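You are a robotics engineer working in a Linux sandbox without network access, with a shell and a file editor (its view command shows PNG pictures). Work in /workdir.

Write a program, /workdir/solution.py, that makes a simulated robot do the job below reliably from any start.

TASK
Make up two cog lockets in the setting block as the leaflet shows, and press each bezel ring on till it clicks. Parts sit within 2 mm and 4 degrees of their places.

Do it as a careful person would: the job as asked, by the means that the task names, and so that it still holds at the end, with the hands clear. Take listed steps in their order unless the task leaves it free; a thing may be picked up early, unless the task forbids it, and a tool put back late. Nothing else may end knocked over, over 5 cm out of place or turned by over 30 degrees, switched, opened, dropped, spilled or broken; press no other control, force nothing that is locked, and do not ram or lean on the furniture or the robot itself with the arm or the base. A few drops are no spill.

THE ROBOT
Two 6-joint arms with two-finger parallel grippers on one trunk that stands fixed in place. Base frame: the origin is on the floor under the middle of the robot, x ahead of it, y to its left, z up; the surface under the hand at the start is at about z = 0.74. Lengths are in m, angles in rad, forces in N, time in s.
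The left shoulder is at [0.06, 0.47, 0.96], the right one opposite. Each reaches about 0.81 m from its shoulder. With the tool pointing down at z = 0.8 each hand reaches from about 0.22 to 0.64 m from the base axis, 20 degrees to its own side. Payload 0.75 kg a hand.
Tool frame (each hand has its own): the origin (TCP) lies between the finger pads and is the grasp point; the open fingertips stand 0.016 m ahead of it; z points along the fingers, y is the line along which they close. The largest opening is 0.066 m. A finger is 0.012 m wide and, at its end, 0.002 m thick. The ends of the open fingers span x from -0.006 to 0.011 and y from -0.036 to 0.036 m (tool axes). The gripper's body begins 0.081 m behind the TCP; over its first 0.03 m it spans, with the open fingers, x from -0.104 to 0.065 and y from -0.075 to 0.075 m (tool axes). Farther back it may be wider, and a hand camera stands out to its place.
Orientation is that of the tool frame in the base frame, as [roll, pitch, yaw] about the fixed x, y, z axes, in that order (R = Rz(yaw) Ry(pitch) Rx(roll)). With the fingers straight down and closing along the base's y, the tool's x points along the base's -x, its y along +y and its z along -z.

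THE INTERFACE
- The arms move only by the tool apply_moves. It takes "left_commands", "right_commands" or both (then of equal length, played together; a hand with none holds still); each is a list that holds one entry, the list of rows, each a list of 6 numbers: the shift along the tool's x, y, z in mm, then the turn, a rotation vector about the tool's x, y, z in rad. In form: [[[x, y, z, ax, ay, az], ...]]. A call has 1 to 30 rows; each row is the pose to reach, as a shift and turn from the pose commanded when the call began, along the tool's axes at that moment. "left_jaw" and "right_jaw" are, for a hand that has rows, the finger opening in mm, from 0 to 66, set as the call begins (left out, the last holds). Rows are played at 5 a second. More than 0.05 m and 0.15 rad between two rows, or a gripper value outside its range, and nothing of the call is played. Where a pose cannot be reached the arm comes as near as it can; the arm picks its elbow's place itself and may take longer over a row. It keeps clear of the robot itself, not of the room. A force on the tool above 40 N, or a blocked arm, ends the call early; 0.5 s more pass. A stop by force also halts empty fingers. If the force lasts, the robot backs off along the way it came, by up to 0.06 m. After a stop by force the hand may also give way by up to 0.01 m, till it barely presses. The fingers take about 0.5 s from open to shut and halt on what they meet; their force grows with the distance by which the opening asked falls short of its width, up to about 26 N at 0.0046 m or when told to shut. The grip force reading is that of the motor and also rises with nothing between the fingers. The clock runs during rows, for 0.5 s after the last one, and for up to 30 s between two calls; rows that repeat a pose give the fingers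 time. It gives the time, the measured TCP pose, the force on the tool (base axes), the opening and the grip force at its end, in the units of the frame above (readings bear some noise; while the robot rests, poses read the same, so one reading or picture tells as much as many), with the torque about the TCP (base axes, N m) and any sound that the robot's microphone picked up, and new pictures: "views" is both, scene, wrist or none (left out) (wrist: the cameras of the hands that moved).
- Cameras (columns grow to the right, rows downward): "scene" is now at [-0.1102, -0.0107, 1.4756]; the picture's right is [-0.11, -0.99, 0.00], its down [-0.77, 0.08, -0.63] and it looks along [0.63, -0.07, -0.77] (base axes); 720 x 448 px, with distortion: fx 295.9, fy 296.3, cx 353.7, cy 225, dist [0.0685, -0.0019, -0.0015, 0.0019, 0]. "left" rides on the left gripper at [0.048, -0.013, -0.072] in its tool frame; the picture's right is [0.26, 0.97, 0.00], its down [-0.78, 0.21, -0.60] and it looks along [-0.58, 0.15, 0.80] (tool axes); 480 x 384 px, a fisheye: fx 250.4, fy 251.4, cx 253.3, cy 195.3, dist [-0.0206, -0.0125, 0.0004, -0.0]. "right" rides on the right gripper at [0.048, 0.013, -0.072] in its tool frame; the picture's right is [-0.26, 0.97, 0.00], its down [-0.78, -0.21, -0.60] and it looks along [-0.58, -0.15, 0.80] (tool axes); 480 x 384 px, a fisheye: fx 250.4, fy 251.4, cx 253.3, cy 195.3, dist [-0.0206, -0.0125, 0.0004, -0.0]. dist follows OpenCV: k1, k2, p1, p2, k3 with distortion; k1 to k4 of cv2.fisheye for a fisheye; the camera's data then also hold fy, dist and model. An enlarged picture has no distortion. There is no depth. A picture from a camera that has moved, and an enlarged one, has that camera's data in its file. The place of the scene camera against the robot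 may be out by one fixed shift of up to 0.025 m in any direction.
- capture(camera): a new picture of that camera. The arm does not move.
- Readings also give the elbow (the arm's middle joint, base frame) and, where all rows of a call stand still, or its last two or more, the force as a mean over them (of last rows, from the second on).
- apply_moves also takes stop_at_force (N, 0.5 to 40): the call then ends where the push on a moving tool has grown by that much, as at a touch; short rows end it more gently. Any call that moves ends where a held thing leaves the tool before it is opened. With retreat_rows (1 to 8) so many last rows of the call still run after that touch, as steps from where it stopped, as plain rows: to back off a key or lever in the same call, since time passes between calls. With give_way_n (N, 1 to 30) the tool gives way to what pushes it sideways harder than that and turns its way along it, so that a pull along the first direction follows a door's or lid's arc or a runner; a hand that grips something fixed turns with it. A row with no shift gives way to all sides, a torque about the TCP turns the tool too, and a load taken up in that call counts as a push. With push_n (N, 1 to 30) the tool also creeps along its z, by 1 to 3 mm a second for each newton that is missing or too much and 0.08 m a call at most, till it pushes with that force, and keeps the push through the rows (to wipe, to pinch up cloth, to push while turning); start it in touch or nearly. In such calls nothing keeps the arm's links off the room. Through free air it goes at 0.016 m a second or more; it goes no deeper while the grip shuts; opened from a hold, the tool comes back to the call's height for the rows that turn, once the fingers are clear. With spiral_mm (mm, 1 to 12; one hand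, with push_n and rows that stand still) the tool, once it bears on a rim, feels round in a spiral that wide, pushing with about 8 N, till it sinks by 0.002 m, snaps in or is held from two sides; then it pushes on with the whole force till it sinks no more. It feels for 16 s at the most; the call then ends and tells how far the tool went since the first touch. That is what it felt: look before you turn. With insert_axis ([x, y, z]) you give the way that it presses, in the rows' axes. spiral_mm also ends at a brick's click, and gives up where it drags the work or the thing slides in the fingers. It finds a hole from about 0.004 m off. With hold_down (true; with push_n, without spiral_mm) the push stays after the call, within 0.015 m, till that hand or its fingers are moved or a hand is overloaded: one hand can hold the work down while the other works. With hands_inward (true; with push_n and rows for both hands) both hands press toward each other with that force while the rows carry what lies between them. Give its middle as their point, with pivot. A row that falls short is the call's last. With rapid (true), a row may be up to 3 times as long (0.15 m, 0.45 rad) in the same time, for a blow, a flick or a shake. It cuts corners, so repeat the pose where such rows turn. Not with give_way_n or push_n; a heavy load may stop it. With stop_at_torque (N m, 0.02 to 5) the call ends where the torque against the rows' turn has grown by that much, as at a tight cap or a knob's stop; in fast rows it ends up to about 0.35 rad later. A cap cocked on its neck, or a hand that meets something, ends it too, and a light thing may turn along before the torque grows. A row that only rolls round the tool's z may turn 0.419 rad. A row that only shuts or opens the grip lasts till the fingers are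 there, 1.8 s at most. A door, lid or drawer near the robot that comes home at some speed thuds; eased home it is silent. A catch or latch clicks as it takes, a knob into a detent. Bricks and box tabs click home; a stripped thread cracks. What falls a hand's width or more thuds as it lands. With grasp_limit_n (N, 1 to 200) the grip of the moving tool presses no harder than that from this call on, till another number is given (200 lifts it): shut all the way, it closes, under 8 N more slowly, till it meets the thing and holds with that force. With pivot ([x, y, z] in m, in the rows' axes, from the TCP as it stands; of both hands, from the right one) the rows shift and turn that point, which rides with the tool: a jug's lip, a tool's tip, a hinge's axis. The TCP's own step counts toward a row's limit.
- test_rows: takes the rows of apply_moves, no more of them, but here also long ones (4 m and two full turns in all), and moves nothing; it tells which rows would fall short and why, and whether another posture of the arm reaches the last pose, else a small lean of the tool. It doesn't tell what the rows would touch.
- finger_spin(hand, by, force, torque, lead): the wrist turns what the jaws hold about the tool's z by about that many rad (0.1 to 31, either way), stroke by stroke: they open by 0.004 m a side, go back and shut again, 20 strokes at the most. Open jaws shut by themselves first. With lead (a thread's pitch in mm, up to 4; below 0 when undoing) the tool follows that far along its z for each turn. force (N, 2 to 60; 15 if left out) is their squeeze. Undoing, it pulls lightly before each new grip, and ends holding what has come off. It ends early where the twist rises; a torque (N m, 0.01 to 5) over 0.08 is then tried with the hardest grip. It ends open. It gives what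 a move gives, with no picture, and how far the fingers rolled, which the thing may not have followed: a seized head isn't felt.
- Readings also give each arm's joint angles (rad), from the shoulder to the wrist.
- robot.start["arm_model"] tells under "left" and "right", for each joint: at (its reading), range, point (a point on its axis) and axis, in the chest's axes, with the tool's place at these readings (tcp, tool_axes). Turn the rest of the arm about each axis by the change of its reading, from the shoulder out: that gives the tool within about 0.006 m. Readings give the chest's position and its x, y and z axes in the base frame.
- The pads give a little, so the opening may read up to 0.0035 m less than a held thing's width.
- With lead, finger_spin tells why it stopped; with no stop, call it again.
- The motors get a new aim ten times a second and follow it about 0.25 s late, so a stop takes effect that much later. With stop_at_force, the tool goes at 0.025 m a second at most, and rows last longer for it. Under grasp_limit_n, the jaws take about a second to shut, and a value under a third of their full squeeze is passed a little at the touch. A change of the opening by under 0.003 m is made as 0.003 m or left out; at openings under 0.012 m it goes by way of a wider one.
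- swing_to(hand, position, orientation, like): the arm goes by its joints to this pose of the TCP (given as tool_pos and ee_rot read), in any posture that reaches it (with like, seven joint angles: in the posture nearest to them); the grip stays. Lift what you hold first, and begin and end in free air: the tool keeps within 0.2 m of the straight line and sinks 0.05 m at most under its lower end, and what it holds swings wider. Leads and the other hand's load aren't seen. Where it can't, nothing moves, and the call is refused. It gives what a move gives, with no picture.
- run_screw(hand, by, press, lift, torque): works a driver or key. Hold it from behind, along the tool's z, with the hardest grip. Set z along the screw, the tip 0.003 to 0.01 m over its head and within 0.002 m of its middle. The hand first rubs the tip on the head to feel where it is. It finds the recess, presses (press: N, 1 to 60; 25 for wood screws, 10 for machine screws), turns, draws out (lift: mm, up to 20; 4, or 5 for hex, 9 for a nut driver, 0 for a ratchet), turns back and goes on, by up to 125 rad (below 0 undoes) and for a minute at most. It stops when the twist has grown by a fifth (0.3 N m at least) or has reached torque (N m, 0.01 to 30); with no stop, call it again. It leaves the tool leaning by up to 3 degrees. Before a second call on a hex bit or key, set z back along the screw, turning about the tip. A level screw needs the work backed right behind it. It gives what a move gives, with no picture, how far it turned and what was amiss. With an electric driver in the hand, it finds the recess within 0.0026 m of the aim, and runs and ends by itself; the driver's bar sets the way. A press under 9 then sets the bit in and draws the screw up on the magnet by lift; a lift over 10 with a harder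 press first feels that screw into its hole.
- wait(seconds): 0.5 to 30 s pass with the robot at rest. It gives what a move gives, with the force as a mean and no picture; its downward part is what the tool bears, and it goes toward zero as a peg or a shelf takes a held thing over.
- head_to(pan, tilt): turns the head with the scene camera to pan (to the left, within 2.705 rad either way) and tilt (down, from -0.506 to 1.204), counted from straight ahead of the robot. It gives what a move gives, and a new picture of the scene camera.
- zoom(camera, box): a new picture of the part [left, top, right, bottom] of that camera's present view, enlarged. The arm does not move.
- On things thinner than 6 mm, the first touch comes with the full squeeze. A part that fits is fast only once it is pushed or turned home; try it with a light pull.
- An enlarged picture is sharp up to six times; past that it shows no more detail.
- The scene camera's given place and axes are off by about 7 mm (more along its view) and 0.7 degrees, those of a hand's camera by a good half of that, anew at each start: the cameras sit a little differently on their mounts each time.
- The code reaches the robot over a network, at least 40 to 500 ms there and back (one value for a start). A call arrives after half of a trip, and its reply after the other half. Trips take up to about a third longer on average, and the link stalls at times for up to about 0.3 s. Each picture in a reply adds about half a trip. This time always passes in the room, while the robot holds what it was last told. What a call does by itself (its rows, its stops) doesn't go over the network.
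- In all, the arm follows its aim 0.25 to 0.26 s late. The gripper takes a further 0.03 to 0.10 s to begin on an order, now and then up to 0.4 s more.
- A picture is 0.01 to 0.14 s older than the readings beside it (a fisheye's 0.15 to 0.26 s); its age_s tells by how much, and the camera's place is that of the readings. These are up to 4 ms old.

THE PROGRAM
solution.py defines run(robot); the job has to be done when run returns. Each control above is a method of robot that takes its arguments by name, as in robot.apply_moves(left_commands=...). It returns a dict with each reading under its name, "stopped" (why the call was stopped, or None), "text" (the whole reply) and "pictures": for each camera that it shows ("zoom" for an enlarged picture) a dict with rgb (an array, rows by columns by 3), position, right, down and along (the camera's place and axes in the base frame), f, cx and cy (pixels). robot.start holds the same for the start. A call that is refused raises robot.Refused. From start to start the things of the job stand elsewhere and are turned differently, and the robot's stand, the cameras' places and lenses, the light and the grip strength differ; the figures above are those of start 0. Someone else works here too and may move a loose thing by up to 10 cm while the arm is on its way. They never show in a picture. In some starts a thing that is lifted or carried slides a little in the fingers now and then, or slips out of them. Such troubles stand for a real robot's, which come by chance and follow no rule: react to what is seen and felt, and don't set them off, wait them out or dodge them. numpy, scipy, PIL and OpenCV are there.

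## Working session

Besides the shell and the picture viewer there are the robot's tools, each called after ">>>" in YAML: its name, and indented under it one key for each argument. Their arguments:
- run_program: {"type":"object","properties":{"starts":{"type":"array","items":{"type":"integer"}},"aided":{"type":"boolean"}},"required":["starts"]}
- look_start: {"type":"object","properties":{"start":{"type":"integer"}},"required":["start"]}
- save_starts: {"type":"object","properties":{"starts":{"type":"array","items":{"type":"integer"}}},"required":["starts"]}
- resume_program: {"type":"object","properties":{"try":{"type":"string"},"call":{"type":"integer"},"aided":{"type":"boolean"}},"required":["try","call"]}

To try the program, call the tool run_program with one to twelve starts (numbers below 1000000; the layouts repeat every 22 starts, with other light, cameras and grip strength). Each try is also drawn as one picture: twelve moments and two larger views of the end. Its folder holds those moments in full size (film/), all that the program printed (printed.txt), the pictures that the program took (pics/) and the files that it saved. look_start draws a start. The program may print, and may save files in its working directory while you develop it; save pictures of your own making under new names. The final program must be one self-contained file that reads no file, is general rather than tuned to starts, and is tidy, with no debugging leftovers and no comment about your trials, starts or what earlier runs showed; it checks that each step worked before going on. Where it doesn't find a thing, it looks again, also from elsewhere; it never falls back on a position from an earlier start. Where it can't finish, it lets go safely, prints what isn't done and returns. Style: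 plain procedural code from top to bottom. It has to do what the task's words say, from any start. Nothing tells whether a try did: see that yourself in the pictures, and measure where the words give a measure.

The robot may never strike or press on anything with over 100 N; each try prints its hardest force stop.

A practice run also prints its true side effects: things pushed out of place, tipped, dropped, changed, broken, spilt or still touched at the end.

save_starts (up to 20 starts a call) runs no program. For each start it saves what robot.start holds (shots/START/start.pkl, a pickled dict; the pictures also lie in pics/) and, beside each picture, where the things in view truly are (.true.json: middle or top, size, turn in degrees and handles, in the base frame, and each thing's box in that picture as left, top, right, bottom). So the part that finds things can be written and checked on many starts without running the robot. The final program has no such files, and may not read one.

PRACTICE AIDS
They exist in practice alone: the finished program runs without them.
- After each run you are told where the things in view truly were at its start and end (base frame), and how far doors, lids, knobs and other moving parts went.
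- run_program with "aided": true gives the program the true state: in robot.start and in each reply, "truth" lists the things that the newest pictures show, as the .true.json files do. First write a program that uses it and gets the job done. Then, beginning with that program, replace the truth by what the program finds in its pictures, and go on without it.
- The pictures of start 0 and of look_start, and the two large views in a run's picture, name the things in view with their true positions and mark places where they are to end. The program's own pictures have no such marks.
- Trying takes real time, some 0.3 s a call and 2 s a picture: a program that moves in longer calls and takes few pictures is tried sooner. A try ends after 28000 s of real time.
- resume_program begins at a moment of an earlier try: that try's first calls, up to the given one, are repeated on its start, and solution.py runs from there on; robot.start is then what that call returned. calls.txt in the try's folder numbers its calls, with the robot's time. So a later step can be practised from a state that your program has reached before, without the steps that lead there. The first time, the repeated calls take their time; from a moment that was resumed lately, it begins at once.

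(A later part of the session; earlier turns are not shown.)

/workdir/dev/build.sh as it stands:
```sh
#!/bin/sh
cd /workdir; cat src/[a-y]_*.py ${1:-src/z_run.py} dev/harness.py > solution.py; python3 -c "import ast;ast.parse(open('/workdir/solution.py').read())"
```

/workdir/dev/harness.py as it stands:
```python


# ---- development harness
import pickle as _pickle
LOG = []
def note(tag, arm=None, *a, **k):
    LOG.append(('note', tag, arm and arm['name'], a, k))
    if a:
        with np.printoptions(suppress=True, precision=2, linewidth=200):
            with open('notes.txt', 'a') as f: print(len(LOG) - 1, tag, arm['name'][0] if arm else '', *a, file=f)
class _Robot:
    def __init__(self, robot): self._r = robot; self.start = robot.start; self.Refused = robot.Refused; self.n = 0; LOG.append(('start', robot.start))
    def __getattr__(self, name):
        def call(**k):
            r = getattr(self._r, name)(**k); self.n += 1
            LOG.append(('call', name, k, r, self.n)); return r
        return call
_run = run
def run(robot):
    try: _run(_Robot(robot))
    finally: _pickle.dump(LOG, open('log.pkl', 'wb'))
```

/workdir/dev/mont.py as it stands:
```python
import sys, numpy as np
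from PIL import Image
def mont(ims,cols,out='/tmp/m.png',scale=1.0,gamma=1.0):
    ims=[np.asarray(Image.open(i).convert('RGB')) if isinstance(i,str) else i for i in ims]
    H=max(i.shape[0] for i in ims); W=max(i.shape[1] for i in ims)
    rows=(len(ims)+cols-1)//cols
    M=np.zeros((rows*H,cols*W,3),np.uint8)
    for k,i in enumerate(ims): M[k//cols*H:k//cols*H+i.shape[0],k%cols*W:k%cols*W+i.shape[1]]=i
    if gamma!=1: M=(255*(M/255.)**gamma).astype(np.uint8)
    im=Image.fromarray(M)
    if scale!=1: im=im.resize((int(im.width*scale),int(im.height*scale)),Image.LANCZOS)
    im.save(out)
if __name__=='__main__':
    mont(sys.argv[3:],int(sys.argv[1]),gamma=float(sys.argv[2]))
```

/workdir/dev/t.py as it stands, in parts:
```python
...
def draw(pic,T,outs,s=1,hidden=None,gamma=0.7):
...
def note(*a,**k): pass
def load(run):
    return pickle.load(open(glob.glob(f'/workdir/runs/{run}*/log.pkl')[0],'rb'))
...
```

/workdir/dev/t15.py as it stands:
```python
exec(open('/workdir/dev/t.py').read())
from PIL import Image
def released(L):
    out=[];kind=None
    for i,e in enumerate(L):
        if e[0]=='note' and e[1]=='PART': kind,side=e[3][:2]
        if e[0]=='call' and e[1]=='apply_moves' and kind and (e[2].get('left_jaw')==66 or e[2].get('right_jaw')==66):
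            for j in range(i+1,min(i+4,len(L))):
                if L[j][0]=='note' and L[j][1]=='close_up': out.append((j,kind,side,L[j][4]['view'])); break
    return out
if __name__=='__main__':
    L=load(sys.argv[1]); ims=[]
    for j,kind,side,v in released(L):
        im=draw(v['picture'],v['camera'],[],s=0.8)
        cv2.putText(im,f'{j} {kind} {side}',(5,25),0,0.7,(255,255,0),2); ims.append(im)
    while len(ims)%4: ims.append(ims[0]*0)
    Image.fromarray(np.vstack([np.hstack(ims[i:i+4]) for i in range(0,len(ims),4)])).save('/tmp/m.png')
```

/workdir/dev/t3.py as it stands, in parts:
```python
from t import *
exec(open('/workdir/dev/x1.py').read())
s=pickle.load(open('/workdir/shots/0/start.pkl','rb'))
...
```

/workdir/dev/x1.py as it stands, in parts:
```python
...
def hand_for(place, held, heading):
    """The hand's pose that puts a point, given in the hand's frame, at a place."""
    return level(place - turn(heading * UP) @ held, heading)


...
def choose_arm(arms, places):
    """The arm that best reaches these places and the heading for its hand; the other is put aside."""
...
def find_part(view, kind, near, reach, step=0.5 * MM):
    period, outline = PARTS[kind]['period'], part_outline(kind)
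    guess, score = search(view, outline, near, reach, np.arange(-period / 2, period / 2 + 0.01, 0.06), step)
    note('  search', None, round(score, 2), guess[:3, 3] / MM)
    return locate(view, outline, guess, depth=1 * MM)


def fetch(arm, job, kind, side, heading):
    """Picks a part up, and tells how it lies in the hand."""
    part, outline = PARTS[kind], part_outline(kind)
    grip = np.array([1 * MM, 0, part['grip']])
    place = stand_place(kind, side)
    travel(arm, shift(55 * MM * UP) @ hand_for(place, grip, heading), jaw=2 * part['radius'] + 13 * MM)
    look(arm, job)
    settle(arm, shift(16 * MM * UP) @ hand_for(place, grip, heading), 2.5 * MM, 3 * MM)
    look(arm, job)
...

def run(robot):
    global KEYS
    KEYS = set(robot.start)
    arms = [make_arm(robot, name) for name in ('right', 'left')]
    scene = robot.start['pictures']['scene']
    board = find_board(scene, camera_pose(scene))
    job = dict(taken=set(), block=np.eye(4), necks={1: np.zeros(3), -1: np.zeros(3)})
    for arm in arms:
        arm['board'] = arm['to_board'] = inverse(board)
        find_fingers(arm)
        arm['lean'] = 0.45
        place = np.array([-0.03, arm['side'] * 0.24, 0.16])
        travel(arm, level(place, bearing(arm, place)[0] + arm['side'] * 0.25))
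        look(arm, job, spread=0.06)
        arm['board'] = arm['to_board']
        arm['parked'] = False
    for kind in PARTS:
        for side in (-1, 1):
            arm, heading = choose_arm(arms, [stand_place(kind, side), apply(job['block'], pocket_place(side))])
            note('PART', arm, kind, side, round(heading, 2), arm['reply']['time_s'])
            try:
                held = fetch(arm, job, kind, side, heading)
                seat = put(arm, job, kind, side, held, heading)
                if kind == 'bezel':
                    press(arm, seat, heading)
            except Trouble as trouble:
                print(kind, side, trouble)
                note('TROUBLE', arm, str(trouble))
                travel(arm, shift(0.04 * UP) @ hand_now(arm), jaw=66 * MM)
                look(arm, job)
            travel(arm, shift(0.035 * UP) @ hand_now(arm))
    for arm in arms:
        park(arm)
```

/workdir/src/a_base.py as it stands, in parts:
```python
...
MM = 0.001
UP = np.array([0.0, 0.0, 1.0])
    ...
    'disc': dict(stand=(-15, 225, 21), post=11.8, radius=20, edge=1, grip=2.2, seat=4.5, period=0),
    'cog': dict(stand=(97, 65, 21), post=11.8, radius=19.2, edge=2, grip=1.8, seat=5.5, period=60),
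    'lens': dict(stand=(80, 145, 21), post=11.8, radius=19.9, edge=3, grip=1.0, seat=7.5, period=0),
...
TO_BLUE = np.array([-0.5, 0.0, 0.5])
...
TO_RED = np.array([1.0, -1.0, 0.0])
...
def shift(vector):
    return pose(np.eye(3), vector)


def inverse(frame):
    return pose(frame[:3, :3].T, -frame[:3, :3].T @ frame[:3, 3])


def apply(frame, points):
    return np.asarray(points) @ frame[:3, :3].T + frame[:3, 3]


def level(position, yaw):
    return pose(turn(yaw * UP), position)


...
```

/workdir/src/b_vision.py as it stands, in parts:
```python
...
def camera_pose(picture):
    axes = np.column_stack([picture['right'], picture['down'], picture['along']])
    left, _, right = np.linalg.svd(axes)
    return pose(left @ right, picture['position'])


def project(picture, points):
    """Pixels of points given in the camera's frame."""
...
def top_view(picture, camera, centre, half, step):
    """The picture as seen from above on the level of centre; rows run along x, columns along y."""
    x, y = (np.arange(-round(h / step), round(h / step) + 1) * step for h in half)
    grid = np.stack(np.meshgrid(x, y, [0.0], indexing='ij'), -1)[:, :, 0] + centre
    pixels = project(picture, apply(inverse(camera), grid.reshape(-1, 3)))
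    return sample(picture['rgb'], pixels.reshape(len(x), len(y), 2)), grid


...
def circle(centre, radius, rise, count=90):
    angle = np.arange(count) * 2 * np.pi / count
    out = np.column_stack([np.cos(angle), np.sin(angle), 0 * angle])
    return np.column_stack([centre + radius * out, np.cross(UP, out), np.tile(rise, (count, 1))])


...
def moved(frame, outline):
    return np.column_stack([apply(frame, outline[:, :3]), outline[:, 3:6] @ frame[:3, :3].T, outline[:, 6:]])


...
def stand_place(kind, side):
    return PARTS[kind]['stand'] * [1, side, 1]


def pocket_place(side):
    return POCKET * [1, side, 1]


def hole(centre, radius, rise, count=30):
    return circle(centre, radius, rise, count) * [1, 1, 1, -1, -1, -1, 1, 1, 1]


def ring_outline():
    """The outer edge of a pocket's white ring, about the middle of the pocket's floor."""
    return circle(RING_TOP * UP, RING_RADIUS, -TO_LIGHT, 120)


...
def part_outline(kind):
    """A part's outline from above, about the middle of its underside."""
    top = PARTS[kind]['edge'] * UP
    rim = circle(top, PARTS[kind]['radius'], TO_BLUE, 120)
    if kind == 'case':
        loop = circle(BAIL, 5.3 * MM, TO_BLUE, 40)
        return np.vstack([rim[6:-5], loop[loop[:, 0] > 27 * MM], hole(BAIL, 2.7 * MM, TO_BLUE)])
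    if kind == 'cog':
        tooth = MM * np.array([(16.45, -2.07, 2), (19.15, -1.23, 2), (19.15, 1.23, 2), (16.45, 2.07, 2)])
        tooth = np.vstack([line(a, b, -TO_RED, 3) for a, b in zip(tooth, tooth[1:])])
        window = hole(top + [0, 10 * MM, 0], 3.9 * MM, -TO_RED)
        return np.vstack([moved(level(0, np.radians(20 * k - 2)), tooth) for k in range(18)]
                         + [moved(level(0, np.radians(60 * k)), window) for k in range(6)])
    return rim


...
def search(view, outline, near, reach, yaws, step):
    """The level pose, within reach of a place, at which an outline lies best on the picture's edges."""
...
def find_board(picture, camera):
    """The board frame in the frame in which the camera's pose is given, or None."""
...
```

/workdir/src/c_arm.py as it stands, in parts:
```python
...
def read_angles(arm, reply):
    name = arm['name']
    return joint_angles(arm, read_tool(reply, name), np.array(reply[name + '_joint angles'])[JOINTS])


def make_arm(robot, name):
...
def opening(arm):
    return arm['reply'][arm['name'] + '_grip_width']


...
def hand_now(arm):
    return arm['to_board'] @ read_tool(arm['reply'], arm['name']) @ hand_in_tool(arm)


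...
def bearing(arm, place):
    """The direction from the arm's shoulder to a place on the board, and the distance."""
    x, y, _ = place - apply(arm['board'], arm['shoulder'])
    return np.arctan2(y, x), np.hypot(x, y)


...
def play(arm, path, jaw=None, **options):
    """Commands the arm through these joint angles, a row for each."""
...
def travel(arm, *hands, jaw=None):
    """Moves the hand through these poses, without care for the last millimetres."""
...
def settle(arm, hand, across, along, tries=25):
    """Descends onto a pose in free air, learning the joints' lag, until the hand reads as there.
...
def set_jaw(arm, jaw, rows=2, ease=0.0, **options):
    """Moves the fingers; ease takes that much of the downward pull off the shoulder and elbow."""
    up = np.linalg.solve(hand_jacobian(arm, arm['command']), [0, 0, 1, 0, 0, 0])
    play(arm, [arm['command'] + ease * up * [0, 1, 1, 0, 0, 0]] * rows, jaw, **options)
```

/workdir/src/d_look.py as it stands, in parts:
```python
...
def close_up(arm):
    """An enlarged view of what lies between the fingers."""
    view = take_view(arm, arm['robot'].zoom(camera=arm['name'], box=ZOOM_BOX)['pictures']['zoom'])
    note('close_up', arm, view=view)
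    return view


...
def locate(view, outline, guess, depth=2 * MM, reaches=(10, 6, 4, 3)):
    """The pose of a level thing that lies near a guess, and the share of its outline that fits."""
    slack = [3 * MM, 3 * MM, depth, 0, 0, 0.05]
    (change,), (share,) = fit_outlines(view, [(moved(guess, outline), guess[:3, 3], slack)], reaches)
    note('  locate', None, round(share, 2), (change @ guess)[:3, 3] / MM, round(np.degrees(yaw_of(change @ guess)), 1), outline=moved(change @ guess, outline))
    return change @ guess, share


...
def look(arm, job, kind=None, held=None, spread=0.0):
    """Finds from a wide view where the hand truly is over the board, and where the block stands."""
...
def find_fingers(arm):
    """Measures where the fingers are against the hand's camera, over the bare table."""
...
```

```bash
cd /workdir && cat > dev/t23.py <<'E'
exec(open('/workdir/dev/t15.py').read().split("if __name__")[0])
from PIL import Image
def hovers(L):
    out=[]
    for i,e in enumerate(L):
        if e[0]=='note' and e[1]=='PART': kind,side=e[3][:2]
        if e[0]=='note' and e[1]=='lifted': hp=e[3][0]*MM; hy=np.radians(e[3][1])-head
        if e[0]=='note' and e[1]=='PART': head=e[3][2]
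        if e[0]=='note' and e[1]=='over':
            j=i
            while L[j][1]!='close_up': j-=1
            out.append((j,kind,side,L[j][4]['view'],level(hp,hy)))
    return out
if __name__=='__main__':
  ims=[]
  for run in sys.argv[2:]:
    H={(k,s):(j,v,h) for j,k,s,v,h in hovers(load(run)) if k==sys.argv[1]}
    for (k,s),(j,v,h) in H.items():
        o=moved(v['hand']@h,part_outline(k))[::6]
        im=draw(v['picture'],v['camera'],[o],s=1.8)
        u=project(v['picture'],apply(inverse(v['camera']),(v['hand']@h)[:3,3]))[0]*1.8
        x,y=int(np.clip(u[0]-250,0,im.shape[1]-500)),int(np.clip(u[1]-270,0,im.shape[0]-500))
        ims.append(im[y:y+500,x:x+500])
  while len(ims)%3: ims.append(ims[0]*0)
  Image.fromarray(np.vstack([np.hstack(ims[i:i+3]) for i in range(0,len(ims),3)])).save('/tmp/m.png')
E
python3 dev/t23.py lens 018_start6 018_start0 018_start7
```

```text
(no output)
```

View /tmp/m.png

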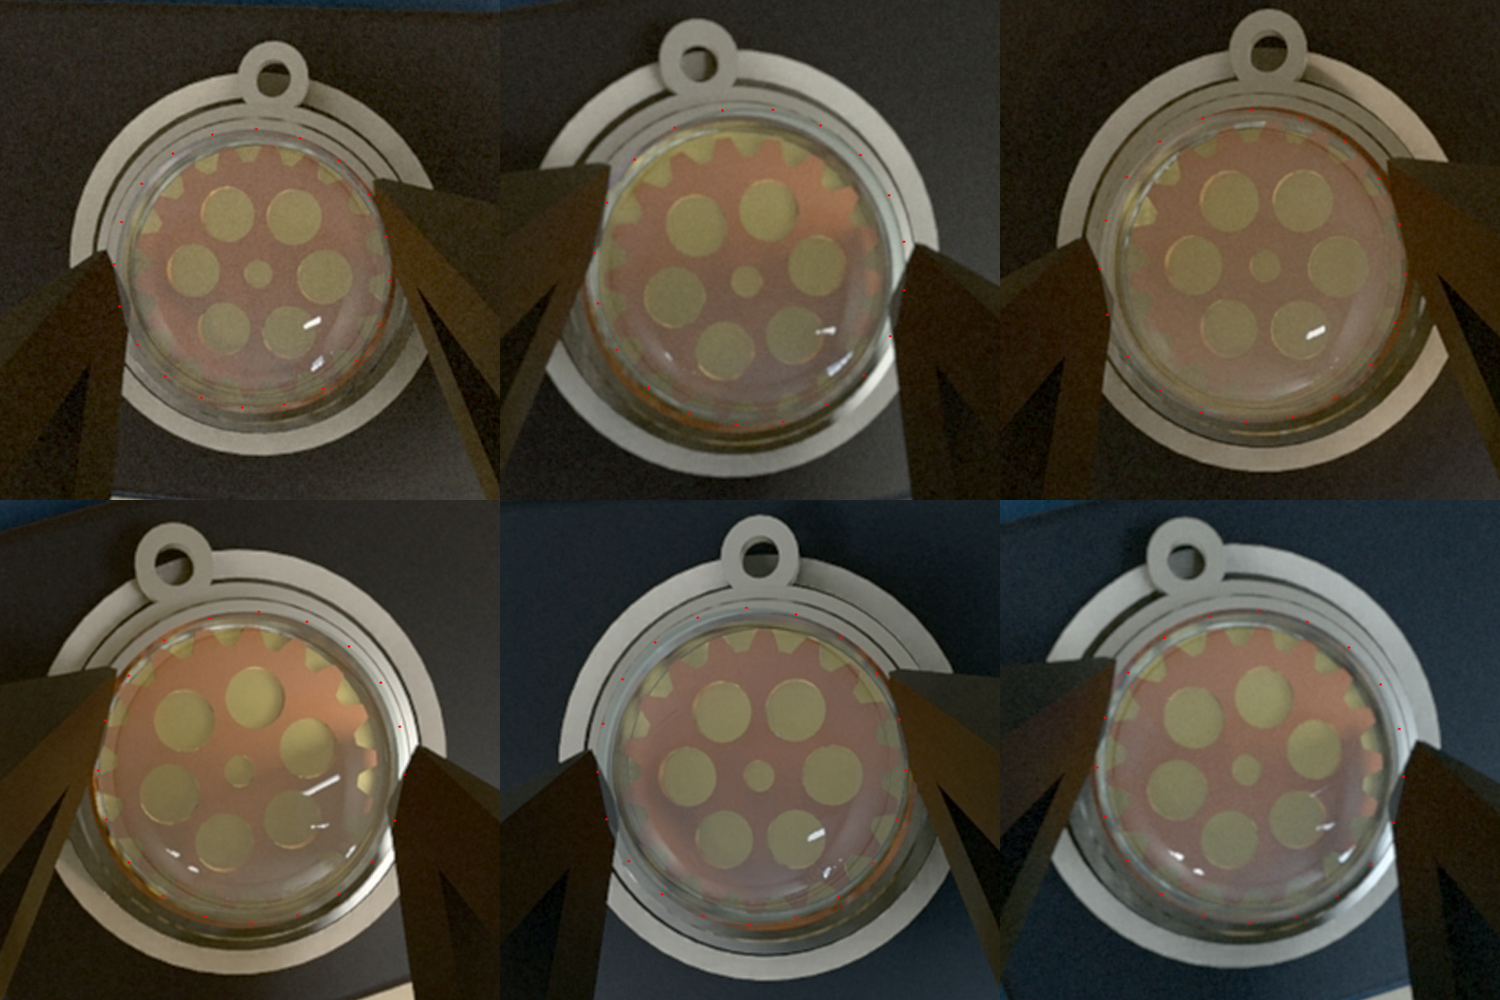

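```bash
cd /workdir && grep -e PART -e lifted -e "held" -e TROUBLE -e "before grip" runs/018_start2/notes.txt | cut -c1-120; awk '$1>350 && $1<400' runs/018_start2/notes.txt | grep settle | cut -c1-50; python3 - <<'E'
exec(open('/workdir/dev/t.py').read())
L=load('018_start2')
for i,e in enumerate(L):
    if e[0]=='call' and e[1]=='apply_moves' and e[3]['stopped']: print(i,e[3]['stopped'],e[3]['time_s'],e[3].get('heard'),e[3]['left_grip_width'],e[3]['right_grip_width'])
print([(i,e[3]['right_grip_width'],e[3]['right_gripper_force']) for i,e in enumerate(L) if e[0]=='call' and e[1]=='apply_moves' and 345<i<400])
E
```

```text
16 PART r case -1 0.32 14.1
35 before grip r [ 0.14 -0.06  0.35]
41 lifted r [ 0.9   0.11 -2.25] -0.0 50.7 4.3
98 PART r case 1 0.59 111.2
123 before grip r [-0.33 -0.66 -0.43]
129 lifted r [-0.85  0.02 -3.88] -0.1 50.099999999999994 5.9
210 PART r disc -1 0.16 230.3
235 before grip r [-0.76 -0.6   0.13]
241 lifted r [ 0.63 -0.01  2.69] -0.1 39.4 3.4
258   held r [ 0.06  0.01 -0.53]
267   held r [ 0.24 -0.02 -0.27]
281 PART l disc 1 -0.49 35.1
312 before grip l [-0.5  -0.15  0.08]
318 lifted l [-1.99  0.16  0.79] -0.0 39.1 6.7
320 TROUBLE l the left arm was stopped: stopped in row 18 (left hand): the held thing left the tool; the commanded pose 
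327 PART r cog -1 0.34 285.1
346 before grip r [0.5  0.56 0.48]
352 lifted r [ 0.88 -0.25  2.08] -1.7 37.900000000000006 4.5
365 TROUBLE r the right arm was stopped: stopped in row 3 (right hand): the held thing left the tool; the commanded pose
370 PART r cog 1 0.51 372.9
403 before grip r [-0.82  0.02 -0.14]
409 lifted r [-1.   -0.25  1.48] -0.4 37.8 6.1
426   held r [-0.29  0.08 -0.16]
461   held r [-0.21  0.06 -0.08]
474 PART r lens -1 0.24 470.8
493 before grip r [-1.    0.42 -0.52]
499 lifted r [-0.44  0.19  0.11] 0.5 39.300000000000004 6.0
598 PART l lens 1 -0.49 338.7
625 before grip l [-0.31 -0.07  0.2 ]
631 lifted l [-0.35 -0.09  0.66] 0.0 39.1 5.8
670 PART r bezel -1 0.09 606.0
705 before grip r [-0.7   0.38 -0.99]
721 before grip r [-0.45  0.54 -0.31]
727 lifted r [-0.28  0.32 -1.74] 0.0 50.3 5.6
793 PART l bezel 1 -0.39 671.9
820 before grip l [-0.35  0.16 -0.58]
826 lifted l [ 0.74  0.24 -1.16] 0.2 50.5 6.0
359    settle r [1.6  5.19 4.47] [  0.    -0.02   
361    settle r [ 0.11  0.06 -0.19] [  0.     3.57
375    settle r [ 3.97 -8.4  -2.83] [  0.     3.43
377    settle r [-0.63 -0.88 -1.9 ] [ 0.    1.67  
385    settle r [2.97 2.35 5.42] [ 0.    0.54  1.6
387    settle r [-1.15 -1.12 -2.97] [  0.     0.91
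389    settle r [-2.06 -1.41 -2.11] [ 0.    2.15  
391    settle r [0.48 0.93 1.31] [ 0.    3.94 -5.2
393    settle r [0.58 1.34 1.11] [ 0.    4.1  -4.1
395    settle r [-0.8  -0.88 -1.54] [ 0.    3.73 -
397    settle r [-0.87  0.86  0.58] [ 0.    2.08  
399    settle r [0.57 0.28 0.59] [ 0.    2.06  1.4
319 stopped in row 18 (left hand): the held thing left the tool; the commanded pose is now the measured one 327.6 None 0.0102 0.066
364 stopped in row 3 (right hand): the held thing left the tool; the commanded pose is now the measured one 369.7 None 0.0658 0.0184
1050 stopped in row 6 (left hand): the force on the tool passed its limit at 40 N (the readings are from after the stop); the commanded pose is now the measured one 1096.0 None 0.0408 0.066
[(347, 0.0379, 4.7), (348, 0.0379, 4.5), (353, 0.0379, 4.9), (358, 0.0379, 5.2), (360, 0.0379, 4.7), (364, 0.0184, 0.0), (366, 0.066, 0.1), (369, 0.066, 0.0), (371, 0.0514, 0.1), (374, 0.0514, 0.0), (376, 0.0514, 0.1), (384, 0.0514, 0.1), (386, 0.0514, 0.0), (388, 0.0514, 0.0), (390, 0.0514, 0.1), (392, 0.0514, 0.0), (394, 0.0514, 0.1), (396, 0.0514, 0.0), (398, 0.0514, 0.1)]
```

```bash
cd /workdir && python3 - <<'E'
import re
p='src/b_vision.py'; s=open(p).read()
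s=s.replace("[(16.45, -2.07, 2), (19.15, -1.23, 2), (19.15, 1.23, 2), (16.45, 2.07, 2)]","[(16.8, -2.1, 2), (19.5, -1.25, 2), (19.5, 1.25, 2), (16.8, 2.1, 2)]").replace("hole(top + [0, 10 * MM, 0], 3.9 * MM, -TO_RED)","hole(top + [0, 10.2 * MM, 0], 3.95 * MM, -TO_RED)")
open(p,'w').write(s)
p='src/a_base.py'; s=open(p).read()
s=s.replace("radius=19.2","radius=19.5")
open(p,'w').write(s)
E
python3 - <<'E'
s=open('/workdir/dev/x1.py').read()
head=s[:s.index('def fetch')]
open('/workdir/dev/x9.py','w').write(head+'''
def run(robot):
    arms = [make_arm(robot, name) for name in ('right',)]
    scene = robot.start['pictures']['scene']
    board = find_board(scene, camera_pose(scene))
    job = dict(taken=set(), block=np.eye(4))
    for arm in arms:
        arm['board'] = arm['to_board'] = inverse(board)
        find_fingers(arm)
        arm['lean'] = 0.45
        place = np.array([-0.03, arm['side'] * 0.24, 0.16])
        travel(arm, level(place, bearing(arm, place)[0] + arm['side'] * 0.25))
        look(arm, job, spread=0.06)
        arm['board'] = arm['to_board']
        arm['parked'] = False
    kind, side = 'disc', -1
    place = stand_place(kind, side); outline = part_outline(kind)
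    arm, heading = choose_arm(arms, [place, pocket_place(side)])
    travel(arm, shift(55 * MM * UP) @ hand_for(place, np.zeros(3), heading), jaw=53 * MM)
    look(arm, job)
    settle(arm, shift(12 * MM * UP) @ hand_for(place, np.zeros(3), heading), 2.5 * MM, 3 * MM)
    look(arm, job)
    part, share = find_part(close_up(arm), kind, place, 15 * MM)
    home = part[:3, 3].copy()
    for k in range(20):
        depth, force = ((2.5, 6), (6, 6), (2.5, 15), (6, 15))[k % 4]
        want = np.array([1, 0, depth]) * MM
        settle(arm, hand_for(part[:3, 3], want, heading), 1.2 * MM, 1.0 * MM)
        set_jaw(arm, 0, 6, ease=6 * MM, grasp_limit_n=force)
        view = close_up(arm); part, share = locate(view, outline, part, depth=1 * MM)
        held = inverse(view['hand']) @ part
        settle(arm, hand_for(home + (3 + depth) * MM * UP, held[:3, 3], heading), 1.0 * MM, 1.5 * MM)
        v1 = close_up(arm); p1, share = locate(v1, outline, v1['hand'] @ held)
        w = opening(arm)
        set_jaw(arm, opening(arm) + 12 * MM, 1)
        v2 = close_up(arm); part, share = locate(v2, outline, shift(home), depth=1 * MM)
        R = v1['hand'][:3, :3].T
        note('release', arm, depth, force, 'held', held[:3, 3] / MM, (inverse(v1['hand']) @ p1)[:3, 3] / MM, 'hand', R @ (v2['hand'] - v1['hand'])[:3, 3] / MM, 'part', R @ (part - p1)[:3, 3] / MM, round(w / MM, 1))
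    travel(arm, shift(0.1 * UP) @ hand_now(arm))
''')
E
sh dev/build.sh dev/x9.py
```

```text
(no output)
```

>>> run_program:
  starts: [7,2]

```text
start 7: the program ran to its end; ended at 469 s after 217 calls; force stops 0; side effects: none; picture: runs/021_start7/film.png
truly, at the start (base frame, m): locket case middle [0.471, 0.045, 0.765], turned -90.0 degrees; finished brass disc middle [0.467, 0.125, 0.761], turned -90.0 degrees; copper cog middle [0.579, -0.035, 0.762], turned -90.0 degrees; domed lens middle [0.562, 0.045, 0.765], turned -90.0 degrees; locket case middle [0.471, -0.245, 0.765], turned -90.0 degrees; finished brass disc middle [0.467, -0.325, 0.761], turned -90.0 degrees; copper cog middle [0.579, -0.165, 0.762], turned -90.0 degrees; domed lens middle [0.562, -0.245, 0.765], turned -90.0 degrees; bezel ring middle [0.562, 0.128, 0.764], turned -90.0 degrees; bezel ring middle [0.562, -0.328, 0.764], turned -90.0 degrees; setting block middle [0.482, -0.1, 0.762], turned -90.0 degrees; blue job board middle [0.517, -0.1, 0.752], turned -90.0 degrees
truly, at the end (base frame, m): locket case middle [0.471, 0.045, 0.765], turned -90.0 degrees; finished brass disc middle [0.467, 0.125, 0.761], turned -90.0 degrees; copper cog middle [0.579, -0.035, 0.762], turned -90.0 degrees; domed lens middle [0.562, 0.045, 0.765], turned -90.0 degrees; locket case middle [0.471, -0.245, 0.765], turned -90.0 degrees; finished brass disc middle [0.466, -0.325, 0.761], turned -89.0 degrees; copper cog middle [0.579, -0.165, 0.762], turned -90.0 degrees; domed lens middle [0.562, -0.245, 0.765], turned -90.0 degrees; bezel ring middle [0.562, 0.128, 0.764], turned -90.0 degrees; bezel ring middle [0.562, -0.328, 0.764], turned -90.0 degrees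; setting block middle [0.482, -0.1, 0.762], turned -90.0 degrees; blue job board middle [0.517, -0.1, 0.752], turned -90.0 degrees; wax tin middle [0.462, -0.71, 0.748], turned -90.0 degrees; locket leaflet middle [0.811, -0.127, 0.873], turned -91.0 degrees; pendant box middle [0.372, -0.71, 0.749], turned -86.0 degrees
truly, parts that move: teal mailer left inner wall turns from 90 (shut) to 0 (open) degrees: -0 at the start, -0 to -0 on the way, -0 at the end; teal mailer left wall top turns from 90 (shut) to 0 (open) degrees: -0 at the start, -0 to -0 on the way, -0 at the end

start 2: the program ran to its end; ended at 546 s after 248 calls; force stops 0; side effects: none; picture: runs/021_start2/film.png
truly, at the start (base frame, m): locket case middle [0.471, 0.045, 0.765], turned -90.0 degrees; finished brass disc middle [0.467, 0.125, 0.761], turned -90.0 degrees; copper cog middle [0.579, -0.035, 0.762], turned -90.0 degrees; locket case middle [0.471, -0.245, 0.765], turned -90.0 degrees; finished brass disc middle [0.467, -0.325, 0.761], turned -90.0 degrees; copper cog middle [0.579, -0.165, 0.762], turned -90.0 degrees; domed lens middle [0.562, -0.245, 0.765], turned -90.0 degrees; bezel ring middle [0.562, 0.128, 0.764], turned -90.0 degrees; bezel ring middle [0.562, -0.328, 0.764], turned -90.0 degrees; setting block middle [0.482, -0.1, 0.762], turned -90.0 degrees; blue job board middle [0.517, -0.1, 0.752], turned -90.0 degrees
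truly, at the end (base frame, m): locket case middle [0.471, 0.045, 0.765], turned -90.0 degrees; finished brass disc middle [0.467, 0.125, 0.761], turned -90.0 degrees; copper cog middle [0.579, -0.035, 0.762], turned -90.0 degrees; domed lens middle [0.562, 0.045, 0.765], turned -90.0 degrees; locket case middle [0.471, -0.245, 0.765], turned -90.0 degrees; finished brass disc middle [0.468, -0.324, 0.761], turned -88.0 degrees; copper cog middle [0.579, -0.165, 0.762], turned -90.0 degrees; domed lens middle [0.562, -0.245, 0.765], turned -90.0 degrees; bezel ring middle [0.562, 0.128, 0.764], turned -90.0 degrees; bezel ring middle [0.562, -0.328, 0.764], turned -90.0 degrees; setting block middle [0.482, -0.1, 0.762], turned -90.0 degrees; blue job board middle [0.517, -0.1, 0.752], turned -90.0 degrees; locket leaflet middle [0.781, -0.187, 0.873], turned -93.0 degrees; wax tin middle [0.462, -0.71, 0.748], turned -90.0 degrees; pendant box middle [0.372, -0.71, 0.749], turned -86.0 degrees
truly, parts that move: teal mailer left inner wall turns from 90 (shut) to 0 (open) degrees: -0 at the start, -0 to -0 on the way, -0 at the end; teal mailer left wall top turns from 90 (shut) to 0 (open) degrees: -0 at the start, -0 to -0 on the way, -0 at the end
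```

```bash
cd /workdir; cat runs/021_start*/notes.txt | grep release | cut -d' ' -f4- | sort -s -k1,2 | cut -c1-130
```

```text
2.5 15 held [ 0.47 -0.09  2.23] [ 0.49 -0.08  2.44] hand [0.56 0.03 0.1 ] part [-0.59 -0.24 -6.33] 38.9
2.5 15 held [ 0.58 -0.07  2.67] [ 0.59 -0.07  2.88] hand [-1.72  0.08 -0.61] part [-1.13 -0.29 -5.99] 38.9
2.5 15 held [-0.9  -0.06  1.68] [-0.89 -0.06  1.83] hand [ 0.72 -0.97 -0.6 ] part [ 0.36  0.23 -6.38] 38.9
2.5 15 held [ 0.65 -0.1   2.83] [ 0.67 -0.09  2.99] hand [-1.85 -0.1  -0.61] part [-1.6  -0.55 -6.38] 38.9
2.5 15 held [ 1.26 -0.09  2.58] [ 1.28 -0.08  2.78] hand [-1.58 -0.59 -0.8 ] part [-0.11  0.24 -5.34] 38.9
2.5 15 held [ 1.27 -0.1   2.75] [ 1.27 -0.1   2.84] hand [ 0.35 -1.77 -0.15] part [ 0.37 -0.77 -5.77] 38.9
2.5 15 held [ 0.85 -0.12  3.18] [ 0.86 -0.12  3.32] hand [ 0.19 -0.15  0.  ] part [-0.27 -0.04 -6.88] 38.9
2.5 15 held [ 1.94 -0.09  3.11] [ 1.94 -0.09  3.22] hand [ 0.29 -0.35  0.03] part [-0.34 -0.19 -5.04] 38.9
2.5 15 held [ 1.7  -0.12  2.55] [ 1.7  -0.13  2.61] hand [ 0.5  -1.15  0.04] part [-0.02 -0.07 -4.85] 38.9
2.5 15 held [ 1.42 -0.1   2.32] [ 1.43 -0.1   2.42] hand [ 0.44 -0.83  0.13] part [ 0.09 -0.22 -6.78] 38.9
2.5 6 held [ 0.55 -0.09  1.41] [ 0.57 -0.08  1.41] hand [ 0.58 -0.02  0.1 ] part [-0.63 -0.32 -6.15] 39.1
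2.5 6 held [ 0.38 -0.1   2.32] [ 0.38 -0.09  2.43] hand [1.74 0.4  0.11] part [ 0.81  0.24 -5.59] 39.1
2.5 6 held [ 0.5  -0.1   2.04] [ 0.52 -0.09  2.2 ] hand [-0.74  0.33 -0.3 ] part [-0.4  -0.16 -6.15] 39.1
2.5 6 held [-0.12 -0.1   1.65] [-0.11 -0.09  1.7 ] hand [ 0.08 -0.11 -0.1 ] part [-0.15 -0.1  -5.62] 39.1
2.5 6 held [ 1.15 -0.1   3.06] [ 1.16 -0.09  3.18] hand [-0.24  0.15 -0.41] part [-0.03  0.14 -5.16] 39.1
2.5 6 held [ 0.45 -0.12  1.48] [ 0.45 -0.12  1.57] hand [-1.26 -0.53 -0.97] part [-0.11  0.16 -4.89] 39.3
2.5 6 held [-0.16 -0.1   2.22] [-0.15 -0.1   2.32] hand [ 0.19 -1.38  0.04] part [-0.16 -0.16 -6.  ] 39.3
2.5 6 held [ 0.18 -0.11  1.81] [ 0.19 -0.12  1.92] hand [ 0.42 -0.99  0.13] part [ 0.11 -0.4  -4.41] 39.3
2.5 6 held [ 0.59 -0.11  2.11] [ 0.59 -0.11  2.23] hand [ 0.57 -0.73  0.04] part [ 0.25 -0.18 -5.38] 39.3
2.5 6 held [ 0.77 -0.12  3.05] [ 0.78 -0.12  3.17] hand [ 0.33 -1.02 -0.17] part [-0.1  -0.14 -6.07] 39.3
6 15 held [-0.03 -0.07  5.59] [ 0.28 -0.36  2.27] hand [0.38 0.14 0.11] part [-0.77  0.03 -5.32] 38.9
6 15 held [-0.43 -0.11  5.41] [-0.41 -0.09  5.54] hand [-0.53  0.52 -0.21] part [ 0.08 -0.12 -9.94] 38.9
6 15 held [ 1.36 -0.09  6.49] [ 1.39 -0.09  6.71] hand [-1.21  0.37 -0.71] part [-0.91 -0.1  -9.54] 38.9
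6 15 held [ 0.88 -0.1   6.19] [ 0.89 -0.1   6.34] hand [1.39 0.82 0.11] part [ 0.37  0.28 -9.38] 38.9
6 15 held [-0.07 -0.11  5.14] [-0.05 -0.09  5.34] hand [-0.59  1.15 -0.21] part [-0.08  0.58 -9.63] 38.9
6 15 held [ 1.51 -0.08  6.21] [ 1.52 -0.07  6.31] hand [-0.55  0.74 -0.33] part [-0.18  0.07 -8.02] 38.9
6 15 held [ 0.3  -0.11  5.16] [ 0.32 -0.11  5.29] hand [0.14 0.93 0.11] part [-0.1   0.29 -9.19] 38.9
6 15 held [ 1.51 -0.1   5.4 ] [ 1.52 -0.1   5.54] hand [-1.17  0.02 -1.06] part [ 0.14  0.03 -9.37] 38.9
6 15 held [ 0.98 -0.1   5.23] [ 0.99 -0.1   5.35] hand [0.57 1.19 0.21] part [ 0.31  0.38 -9.17] 38.9
6 15 held [ 0.41 -0.09  4.96] [ 0.41 -0.09  5.17] hand [-0.01 -0.12 -0.2 ] part [-0.43 -0.11 -8.94] 38.9
6 6 held [ 0.62 -0.08  6.2 ] [ 0.64 -0.08  6.47] hand [ 0.85 -0.26  0.3 ] part [-0.37 -0.58 -9.27] 39.1
6 6 held [ 0.64 -0.1   5.63] [ 0.66 -0.09  5.78] hand [1.36 0.64 0.11] part [ 1.05  0.03 -9.63] 39.1
6 6 held [-1.2  -0.09  4.98] [-1.2  -0.09  5.07] hand [0.28 0.16 0.11] part [-0.75 -0.02 -8.06] 39.1
6 6 held [-0.12 -0.11  5.01] [-0.11 -0.1   5.17] hand [-0.45  0.42 -0.21] part [-0.07 -0.11 -9.42] 39.1
6 6 held [ 0.43 -0.1   5.58] [ 0.45 -0.1   5.73] hand [ 0.19  0.06 -0.01] part [ 0.08  0.09 -9.43] 39.1
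6 6 held [ 0.33 -0.1   5.45] [ 0.34 -0.1   5.56] hand [ 0.53 -0.91  0.24] part [ 0.3  -0.44 -9.48] 39.5
6 6 held [ 0.35 -0.09  6.04] [ 0.36 -0.09  6.2 ] hand [-0.21  0.99 -0.23] part [ 0.16  0.18 -9.18] 39.5
6 6 held [ 1.66 -0.09  6.59] [ 1.67 -0.08  6.7 ] hand [-1.95 -1.18 -1.67] part [-0.56 -0.31 -7.94] 39.1
6 6 held [ 0.66 -0.1   6.2 ] [ 0.66 -0.1   6.3 ] hand [-0.06 -0.53 -0.1 ] part [-0.27 -0.03 -7.76] 39.5
6 6 held [ 0.64 -0.12  5.62] [ 0.65 -0.1   5.82] hand [ 0.26 -0.35  0.01] part [-0.32 -0.11 -8.97] 39.3
```

```bash
cd /workdir && python3 - <<'E'
s=open('/workdir/dev/x9.py').read()
s=s.replace("for k in range(20):","for k in range(27):").replace("depth, force = ((2.5, 6), (6, 6), (2.5, 15), (6, 15))[k % 4]","depth, force, mode = 6, 6, 'BCE'[k % 3]")
s=s.replace("1.2 * MM, 1.0 * MM)","1.8 * MM, 1.5 * MM)").replace("heading), 1.0 * MM, 1.5 * MM)","heading), 1.5 * MM, 2 * MM)")
s=s.replace("""        view = close_up(arm); part, share = locate(view, outline, part, depth=1 * MM)
        held = inverse(view['hand']) @ part
""","""        held = inverse(hand_now(arm)) @ part; held[1, 3] = 0
""")
s=s.replace("        v1 = close_up","""        if mode == 'C':
            q = read_angles(arm, arm['reply'])
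            play(arm, [arm['command'] + (q - arm['command']) * [0, 0, 0, 1, 0.8, 1] - [0, 0.012, 0.005, 0, 0, 0]])
        v1 = close_up""")
s=s.replace("        set_jaw(arm, opening(arm) + 12 * MM, 1)","""        if mode == 'B': play(arm, [arm['command'] - [0, 0.022, 0.006, 0, 0, 0]], 66 * MM, stop_at_force=40)
        if mode == 'C': play(arm, [arm['command']], 66 * MM)
        if mode == 'E': play(arm, [arm['command']], 66 * MM)""")
s=s.replace("note('release', arm, depth, force,","note('release', arm, mode,")
open('/workdir/dev/x10.py','w').write(s)
E
sh dev/build.sh dev/x10.py
```

```text
(no output)
```

>>> run_program:
  starts: [7,6]

```text
start 7: the program ran to its end; ended at 500 s after 233 calls; force stops 0; side effects: none; picture: runs/022_start7/film.png
truly, at the start (base frame, m): locket case middle [0.471, 0.045, 0.765], turned -90.0 degrees; finished brass disc middle [0.467, 0.125, 0.761], turned -90.0 degrees; copper cog middle [0.579, -0.035, 0.762], turned -90.0 degrees; domed lens middle [0.562, 0.045, 0.765], turned -90.0 degrees; locket case middle [0.471, -0.245, 0.765], turned -90.0 degrees; finished brass disc middle [0.467, -0.325, 0.761], turned -90.0 degrees; copper cog middle [0.579, -0.165, 0.762], turned -90.0 degrees; domed lens middle [0.562, -0.245, 0.765], turned -90.0 degrees; bezel ring middle [0.562, 0.128, 0.764], turned -90.0 degrees; bezel ring middle [0.562, -0.328, 0.764], turned -90.0 degrees; setting block middle [0.482, -0.1, 0.762], turned -90.0 degrees; blue job board middle [0.517, -0.1, 0.752], turned -90.0 degrees
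truly, at the end (base frame, m): locket case middle [0.471, 0.045, 0.765], turned -90.0 degrees; finished brass disc middle [0.467, 0.125, 0.761], turned -90.0 degrees; copper cog middle [0.579, -0.035, 0.762], turned -90.0 degrees; domed lens middle [0.562, 0.045, 0.765], turned -90.0 degrees; locket case middle [0.471, -0.245, 0.765], turned -90.0 degrees; finished brass disc middle [0.466, -0.325, 0.761], turned -90.0 degrees; copper cog middle [0.579, -0.165, 0.762], turned -90.0 degrees; domed lens middle [0.562, -0.245, 0.765], turned -90.0 degrees; bezel ring middle [0.562, 0.128, 0.764], turned -90.0 degrees; bezel ring middle [0.562, -0.328, 0.764], turned -90.0 degrees; setting block middle [0.482, -0.1, 0.762], turned -90.0 degrees; blue job board middle [0.517, -0.1, 0.752], turned -90.0 degrees; wax tin middle [0.462, -0.71, 0.748], turned -90.0 degrees; locket leaflet middle [0.811, -0.127, 0.873], turned -91.0 degrees; pendant box middle [0.372, -0.71, 0.749], turned -86.0 degrees
truly, parts that move: teal mailer left inner wall turns from 90 (shut) to 0 (open) degrees: -0 at the start, -0 to -0 on the way, -0 at the end; teal mailer left wall top turns from 90 (shut) to 0 (open) degrees: -0 at the start, -0 to -0 on the way, -0 at the end

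start 6: the program ran to its end; ended at 435 s after 232 calls; force stops 0; side effects: none; picture: runs/022_start6/film.png
truly, at the start (base frame, m): locket case middle [0.471, 0.095, 0.765], turned -90.0 degrees; finished brass disc middle [0.467, 0.175, 0.761], turned -90.0 degrees; copper cog middle [0.579, 0.015, 0.762], turned -90.0 degrees; domed lens middle [0.562, 0.095, 0.765], turned -90.0 degrees; locket case middle [0.471, -0.195, 0.765], turned -90.0 degrees; finished brass disc middle [0.467, -0.275, 0.761], turned -90.0 degrees; copper cog middle [0.579, -0.115, 0.762], turned -90.0 degrees; domed lens middle [0.562, -0.195, 0.765], turned -90.0 degrees; bezel ring middle [0.562, 0.178, 0.764], turned -90.0 degrees; bezel ring middle [0.562, -0.278, 0.764], turned -90.0 degrees; setting block middle [0.482, -0.05, 0.762], turned -90.0 degrees; blue job board middle [0.517, -0.05, 0.752], turned -90.0 degrees
truly, at the end (base frame, m): locket case middle [0.471, 0.095, 0.765], turned -90.0 degrees; finished brass disc middle [0.467, 0.175, 0.761], turned -90.0 degrees; copper cog middle [0.579, 0.015, 0.762], turned -90.0 degrees; domed lens middle [0.562, 0.095, 0.765], turned -90.0 degrees; locket case middle [0.471, -0.195, 0.765], turned -90.0 degrees; finished brass disc middle [0.467, -0.274, 0.761], turned -83.0 degrees; copper cog middle [0.579, -0.115, 0.762], turned -90.0 degrees; domed lens middle [0.562, -0.195, 0.765], turned -90.0 degrees; bezel ring middle [0.562, 0.178, 0.764], turned -90.0 degrees; bezel ring middle [0.562, -0.278, 0.764], turned -90.0 degrees; setting block middle [0.482, -0.05, 0.762], turned -90.0 degrees; blue job board middle [0.517, -0.05, 0.752], turned -90.0 degrees; wax tin middle [0.462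, -0.66, 0.748], turned -90.0 degrees; pendant box middle [0.372, -0.66, 0.749], turned -86.0 degrees; locket leaflet middle [0.789, 0.006, 0.873], turned -86.0 degrees
truly, parts that move: teal mailer left inner wall turns from 90 (shut) to 0 (open) degrees: -0 at the start, -0 to -0 on the way, -0 at the end; teal mailer left wall top turns from 90 (shut) to 0 (open) degrees: -0 at the start, -0 to -0 on the way, -0 at the end
```

```bash
cd /workdir; cat > dev/t24.py <<'E'
exec(open('/workdir/dev/t.py').read())
import collections
S=collections.defaultdict(list)
for r in sys.argv[1:]:
    for e in load(r):
        if e[0]=='note' and e[1]=='release': S[e[3][0]].append(np.r_[e[3][5][:2],e[3][7][:2]])
for k,v in S.items():
    v=np.array(v); print(k,len(v),'mean',v.mean(0),'sd',v.std(0),np.sort(np.hypot(v[:,2],v[:,3])))
E
python3 dev/t24.py 022_start6; python3 dev/t24.py 022_start7
```

```text
B 9 mean [0.37 0.15 0.08 0.17] sd [0.94 0.49 0.2  0.18] [0.12 0.16 0.2  0.21 0.27 0.37 0.4  0.42 0.53]
C 9 mean [ 0.33 -0.01  0.22 -0.06] sd [0.56 0.51 0.43 0.19] [0.07 0.08 0.13 0.2  0.24 0.37 0.38 0.78 1.2 ]
E 9 mean [-0.46 -0.17 -0.17 -0.06] sd [0.21 0.36 0.2  0.18] [0.09 0.09 0.14 0.18 0.22 0.33 0.33 0.34 0.72]
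B 9 mean [ 0.76  0.37 -0.17  0.12] sd [0.83 0.76 0.13 0.33] [0.05 0.08 0.21 0.37 0.41 0.42 0.5  0.57 0.63]
C 9 mean [-0.16 -0.14 -0.14  0.1 ] sd [0.54 0.68 0.3  0.37] [0.05 0.21 0.23 0.23 0.27 0.55 0.74 0.77 0.77]
E 9 mean [0.25 0.4  0.07 0.09] sd [0.5  0.91 0.26 0.37] [0.13 0.21 0.24 0.32 0.35 0.39 0.4  0.45 1.05]
```

```bash
cd /workdir && cat > dev/t25.py <<'E'
exec(open('/workdir/dev/t23.py').read().split("if __name__=='__main__':\n  ims")[0])
ims=[]
for run in sys.argv[1:]:
    L=load(run)
    for i,e in enumerate(L):
        if e[0]=='note' and e[1]=='PART': kind,side=e[3][:2]; first=True
        if e[0]=='note' and e[1]=='close_up' and first and kind=='bezel':
            first=False; v=e[4]['view']; pl=stand_place(kind,side)
            o=part_outline(kind)
            g,sc=search(v,o,pl,15*MM,[0],0.3*MM)
            f,s=locate(v,o,g,depth=8*MM,reaches=(6,4,3)); print('outer',round(s,2),(f[:3,3]-pl)/MM,end=' ')
            for r in (18.0,):
                f,s=locate(v,circle(5.5*MM*UP,r*MM,TO_BLUE),g,depth=8*MM,reaches=(10,6,4,3)); print('inner',r,round(s,2),(f[:3,3]-pl)/MM,end=' ')
            print()
            rgb,_=top_view(v['picture'],v['camera'],g[:3,3]+5.5*MM*UP,(.03,.03),.15*MM); ims.append((255*(rgb[::-1,::-1]/255)**.7).astype(np.uint8))
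    for j,kind,side,v,h in hovers(L):
        if kind=='bezel':
            f,s=locate(v,circle(5.5*MM*UP,18*MM,TO_BLUE),v['hand']@h,depth=8*MM,reaches=(10,6,4,3)); print('  hover',side,round(s,2),(inverse(v['hand'])@f-h)[:3,3]/MM)
    for j,kind,side,v in released(L):
        if kind=='bezel':
            blk=[e[4]['block'] for e in L[:j] if e[0]=='note' and e[1]=='look'][-1]
            p,s=locate(v,ring_outline(),blk@shift(pocket_place(side)),reaches=(14,8,6,4,3))
            f,s=locate(v,circle(5.5*MM*UP,18*MM,TO_BLUE),shift(8*MM*UP)@p,depth=8*MM,reaches=(10,6,4,3)); print('  on case',j,side,round(s,2),(f-p)[:3,3]/MM)
Image.fromarray(np.hstack(ims[:4])).save('/tmp/m.png')
E
python3 dev/t25.py 018_start6 018_start7 018_start0
```

```text
outer 0.77 [-0.61  0.43 -2.44] inner 18.0 1.0 [-0.35 -0.29  3.49] 
outer 0.8 [-0.32 -1.   -2.48] inner 18.0 1.0 [-0.25 -0.21  2.8 ] 
  hover -1 0.73 [-0.02 -0.25  3.85]
  hover -1 0.91 [ 0.11 -0.28  4.39]
  hover 1 0.58 [ 0.56 -0.57  1.63]
  hover 1 0.36 [ 2.15 -0.35 -0.27]
  on case 926 -1 0.8 [ 0.02 -1.38  7.67]
  on case 972 -1 0.82 [ 0.09  0.28 12.02]
  on case 1049 1 0.46 [ 0.9  -0.21  3.78]
  on case 1083 1 0.91 [-0.7   0.95 12.03]
outer 0.82 [-0.71  0.4  -2.75] inner 18.0 1.0 [-0.92 -0.32  2.91] 
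outer 0.82 [-0.32 -1.05 -2.41] inner 18.0 1.0 [-0.32 -0.35  3.01] 
  hover -1 0.56 [ 1.37 -0.79  2.29]
  hover -1 0.79 [ 1.01 -0.79  5.1 ]
  hover -1 0.74 [ 1.03 -0.74  5.06]
  hover -1 0.81 [ 1.01 -0.76  5.07]
  hover 1 0.71 [-0.18  0.13  3.58]
  hover 1 0.84 [-0.17  0.1   3.53]
  on case 951 -1 0.88 [-0.14  0.51 12.99]
  on case 981 -1 0.94 [-0.76 -0.74 11.83]
  on case 1106 1 0.94 [-0.65  0.57 12.41]
  on case 1140 1 0.99 [-0.69 -0.07 11.36]
outer 0.81 [-0.46  0.41 -2.17] inner 18.0 1.0 [-0.51 -0.3   3.31] 
outer 0.72 [-0.63 -0.51 -1.56] inner 18.0 0.99 [-0.13 -0.18  2.85] 
  hover -1 0.62 [-0.24 -0.19  3.81]
  hover -1 0.68 [ 0.24 -0.09  3.96]
  hover -1 0.67 [ 0.1  -0.24  3.91]
  hover 1 0.74 [1.14 0.64 4.22]
  hover 1 0.5 [ 1.41  0.34 -0.61]
  hover 1 0.53 [ 1.18 -0.28 -1.19]
  hover 1 0.48 [1.54 0.33 1.7 ]
  hover 1 0.49 [1.35 0.32 0.81]
  on case 881 -1 0.64 [ 0.05 -1.54  7.31]
  on case 919 -1 0.64 [-0.18 -1.29  7.36]
  on case 1100 1 0.51 [ 1.85 -0.82 10.97]
  on case 1134 1 0.21 [-0.17  1.99  4.29]
```

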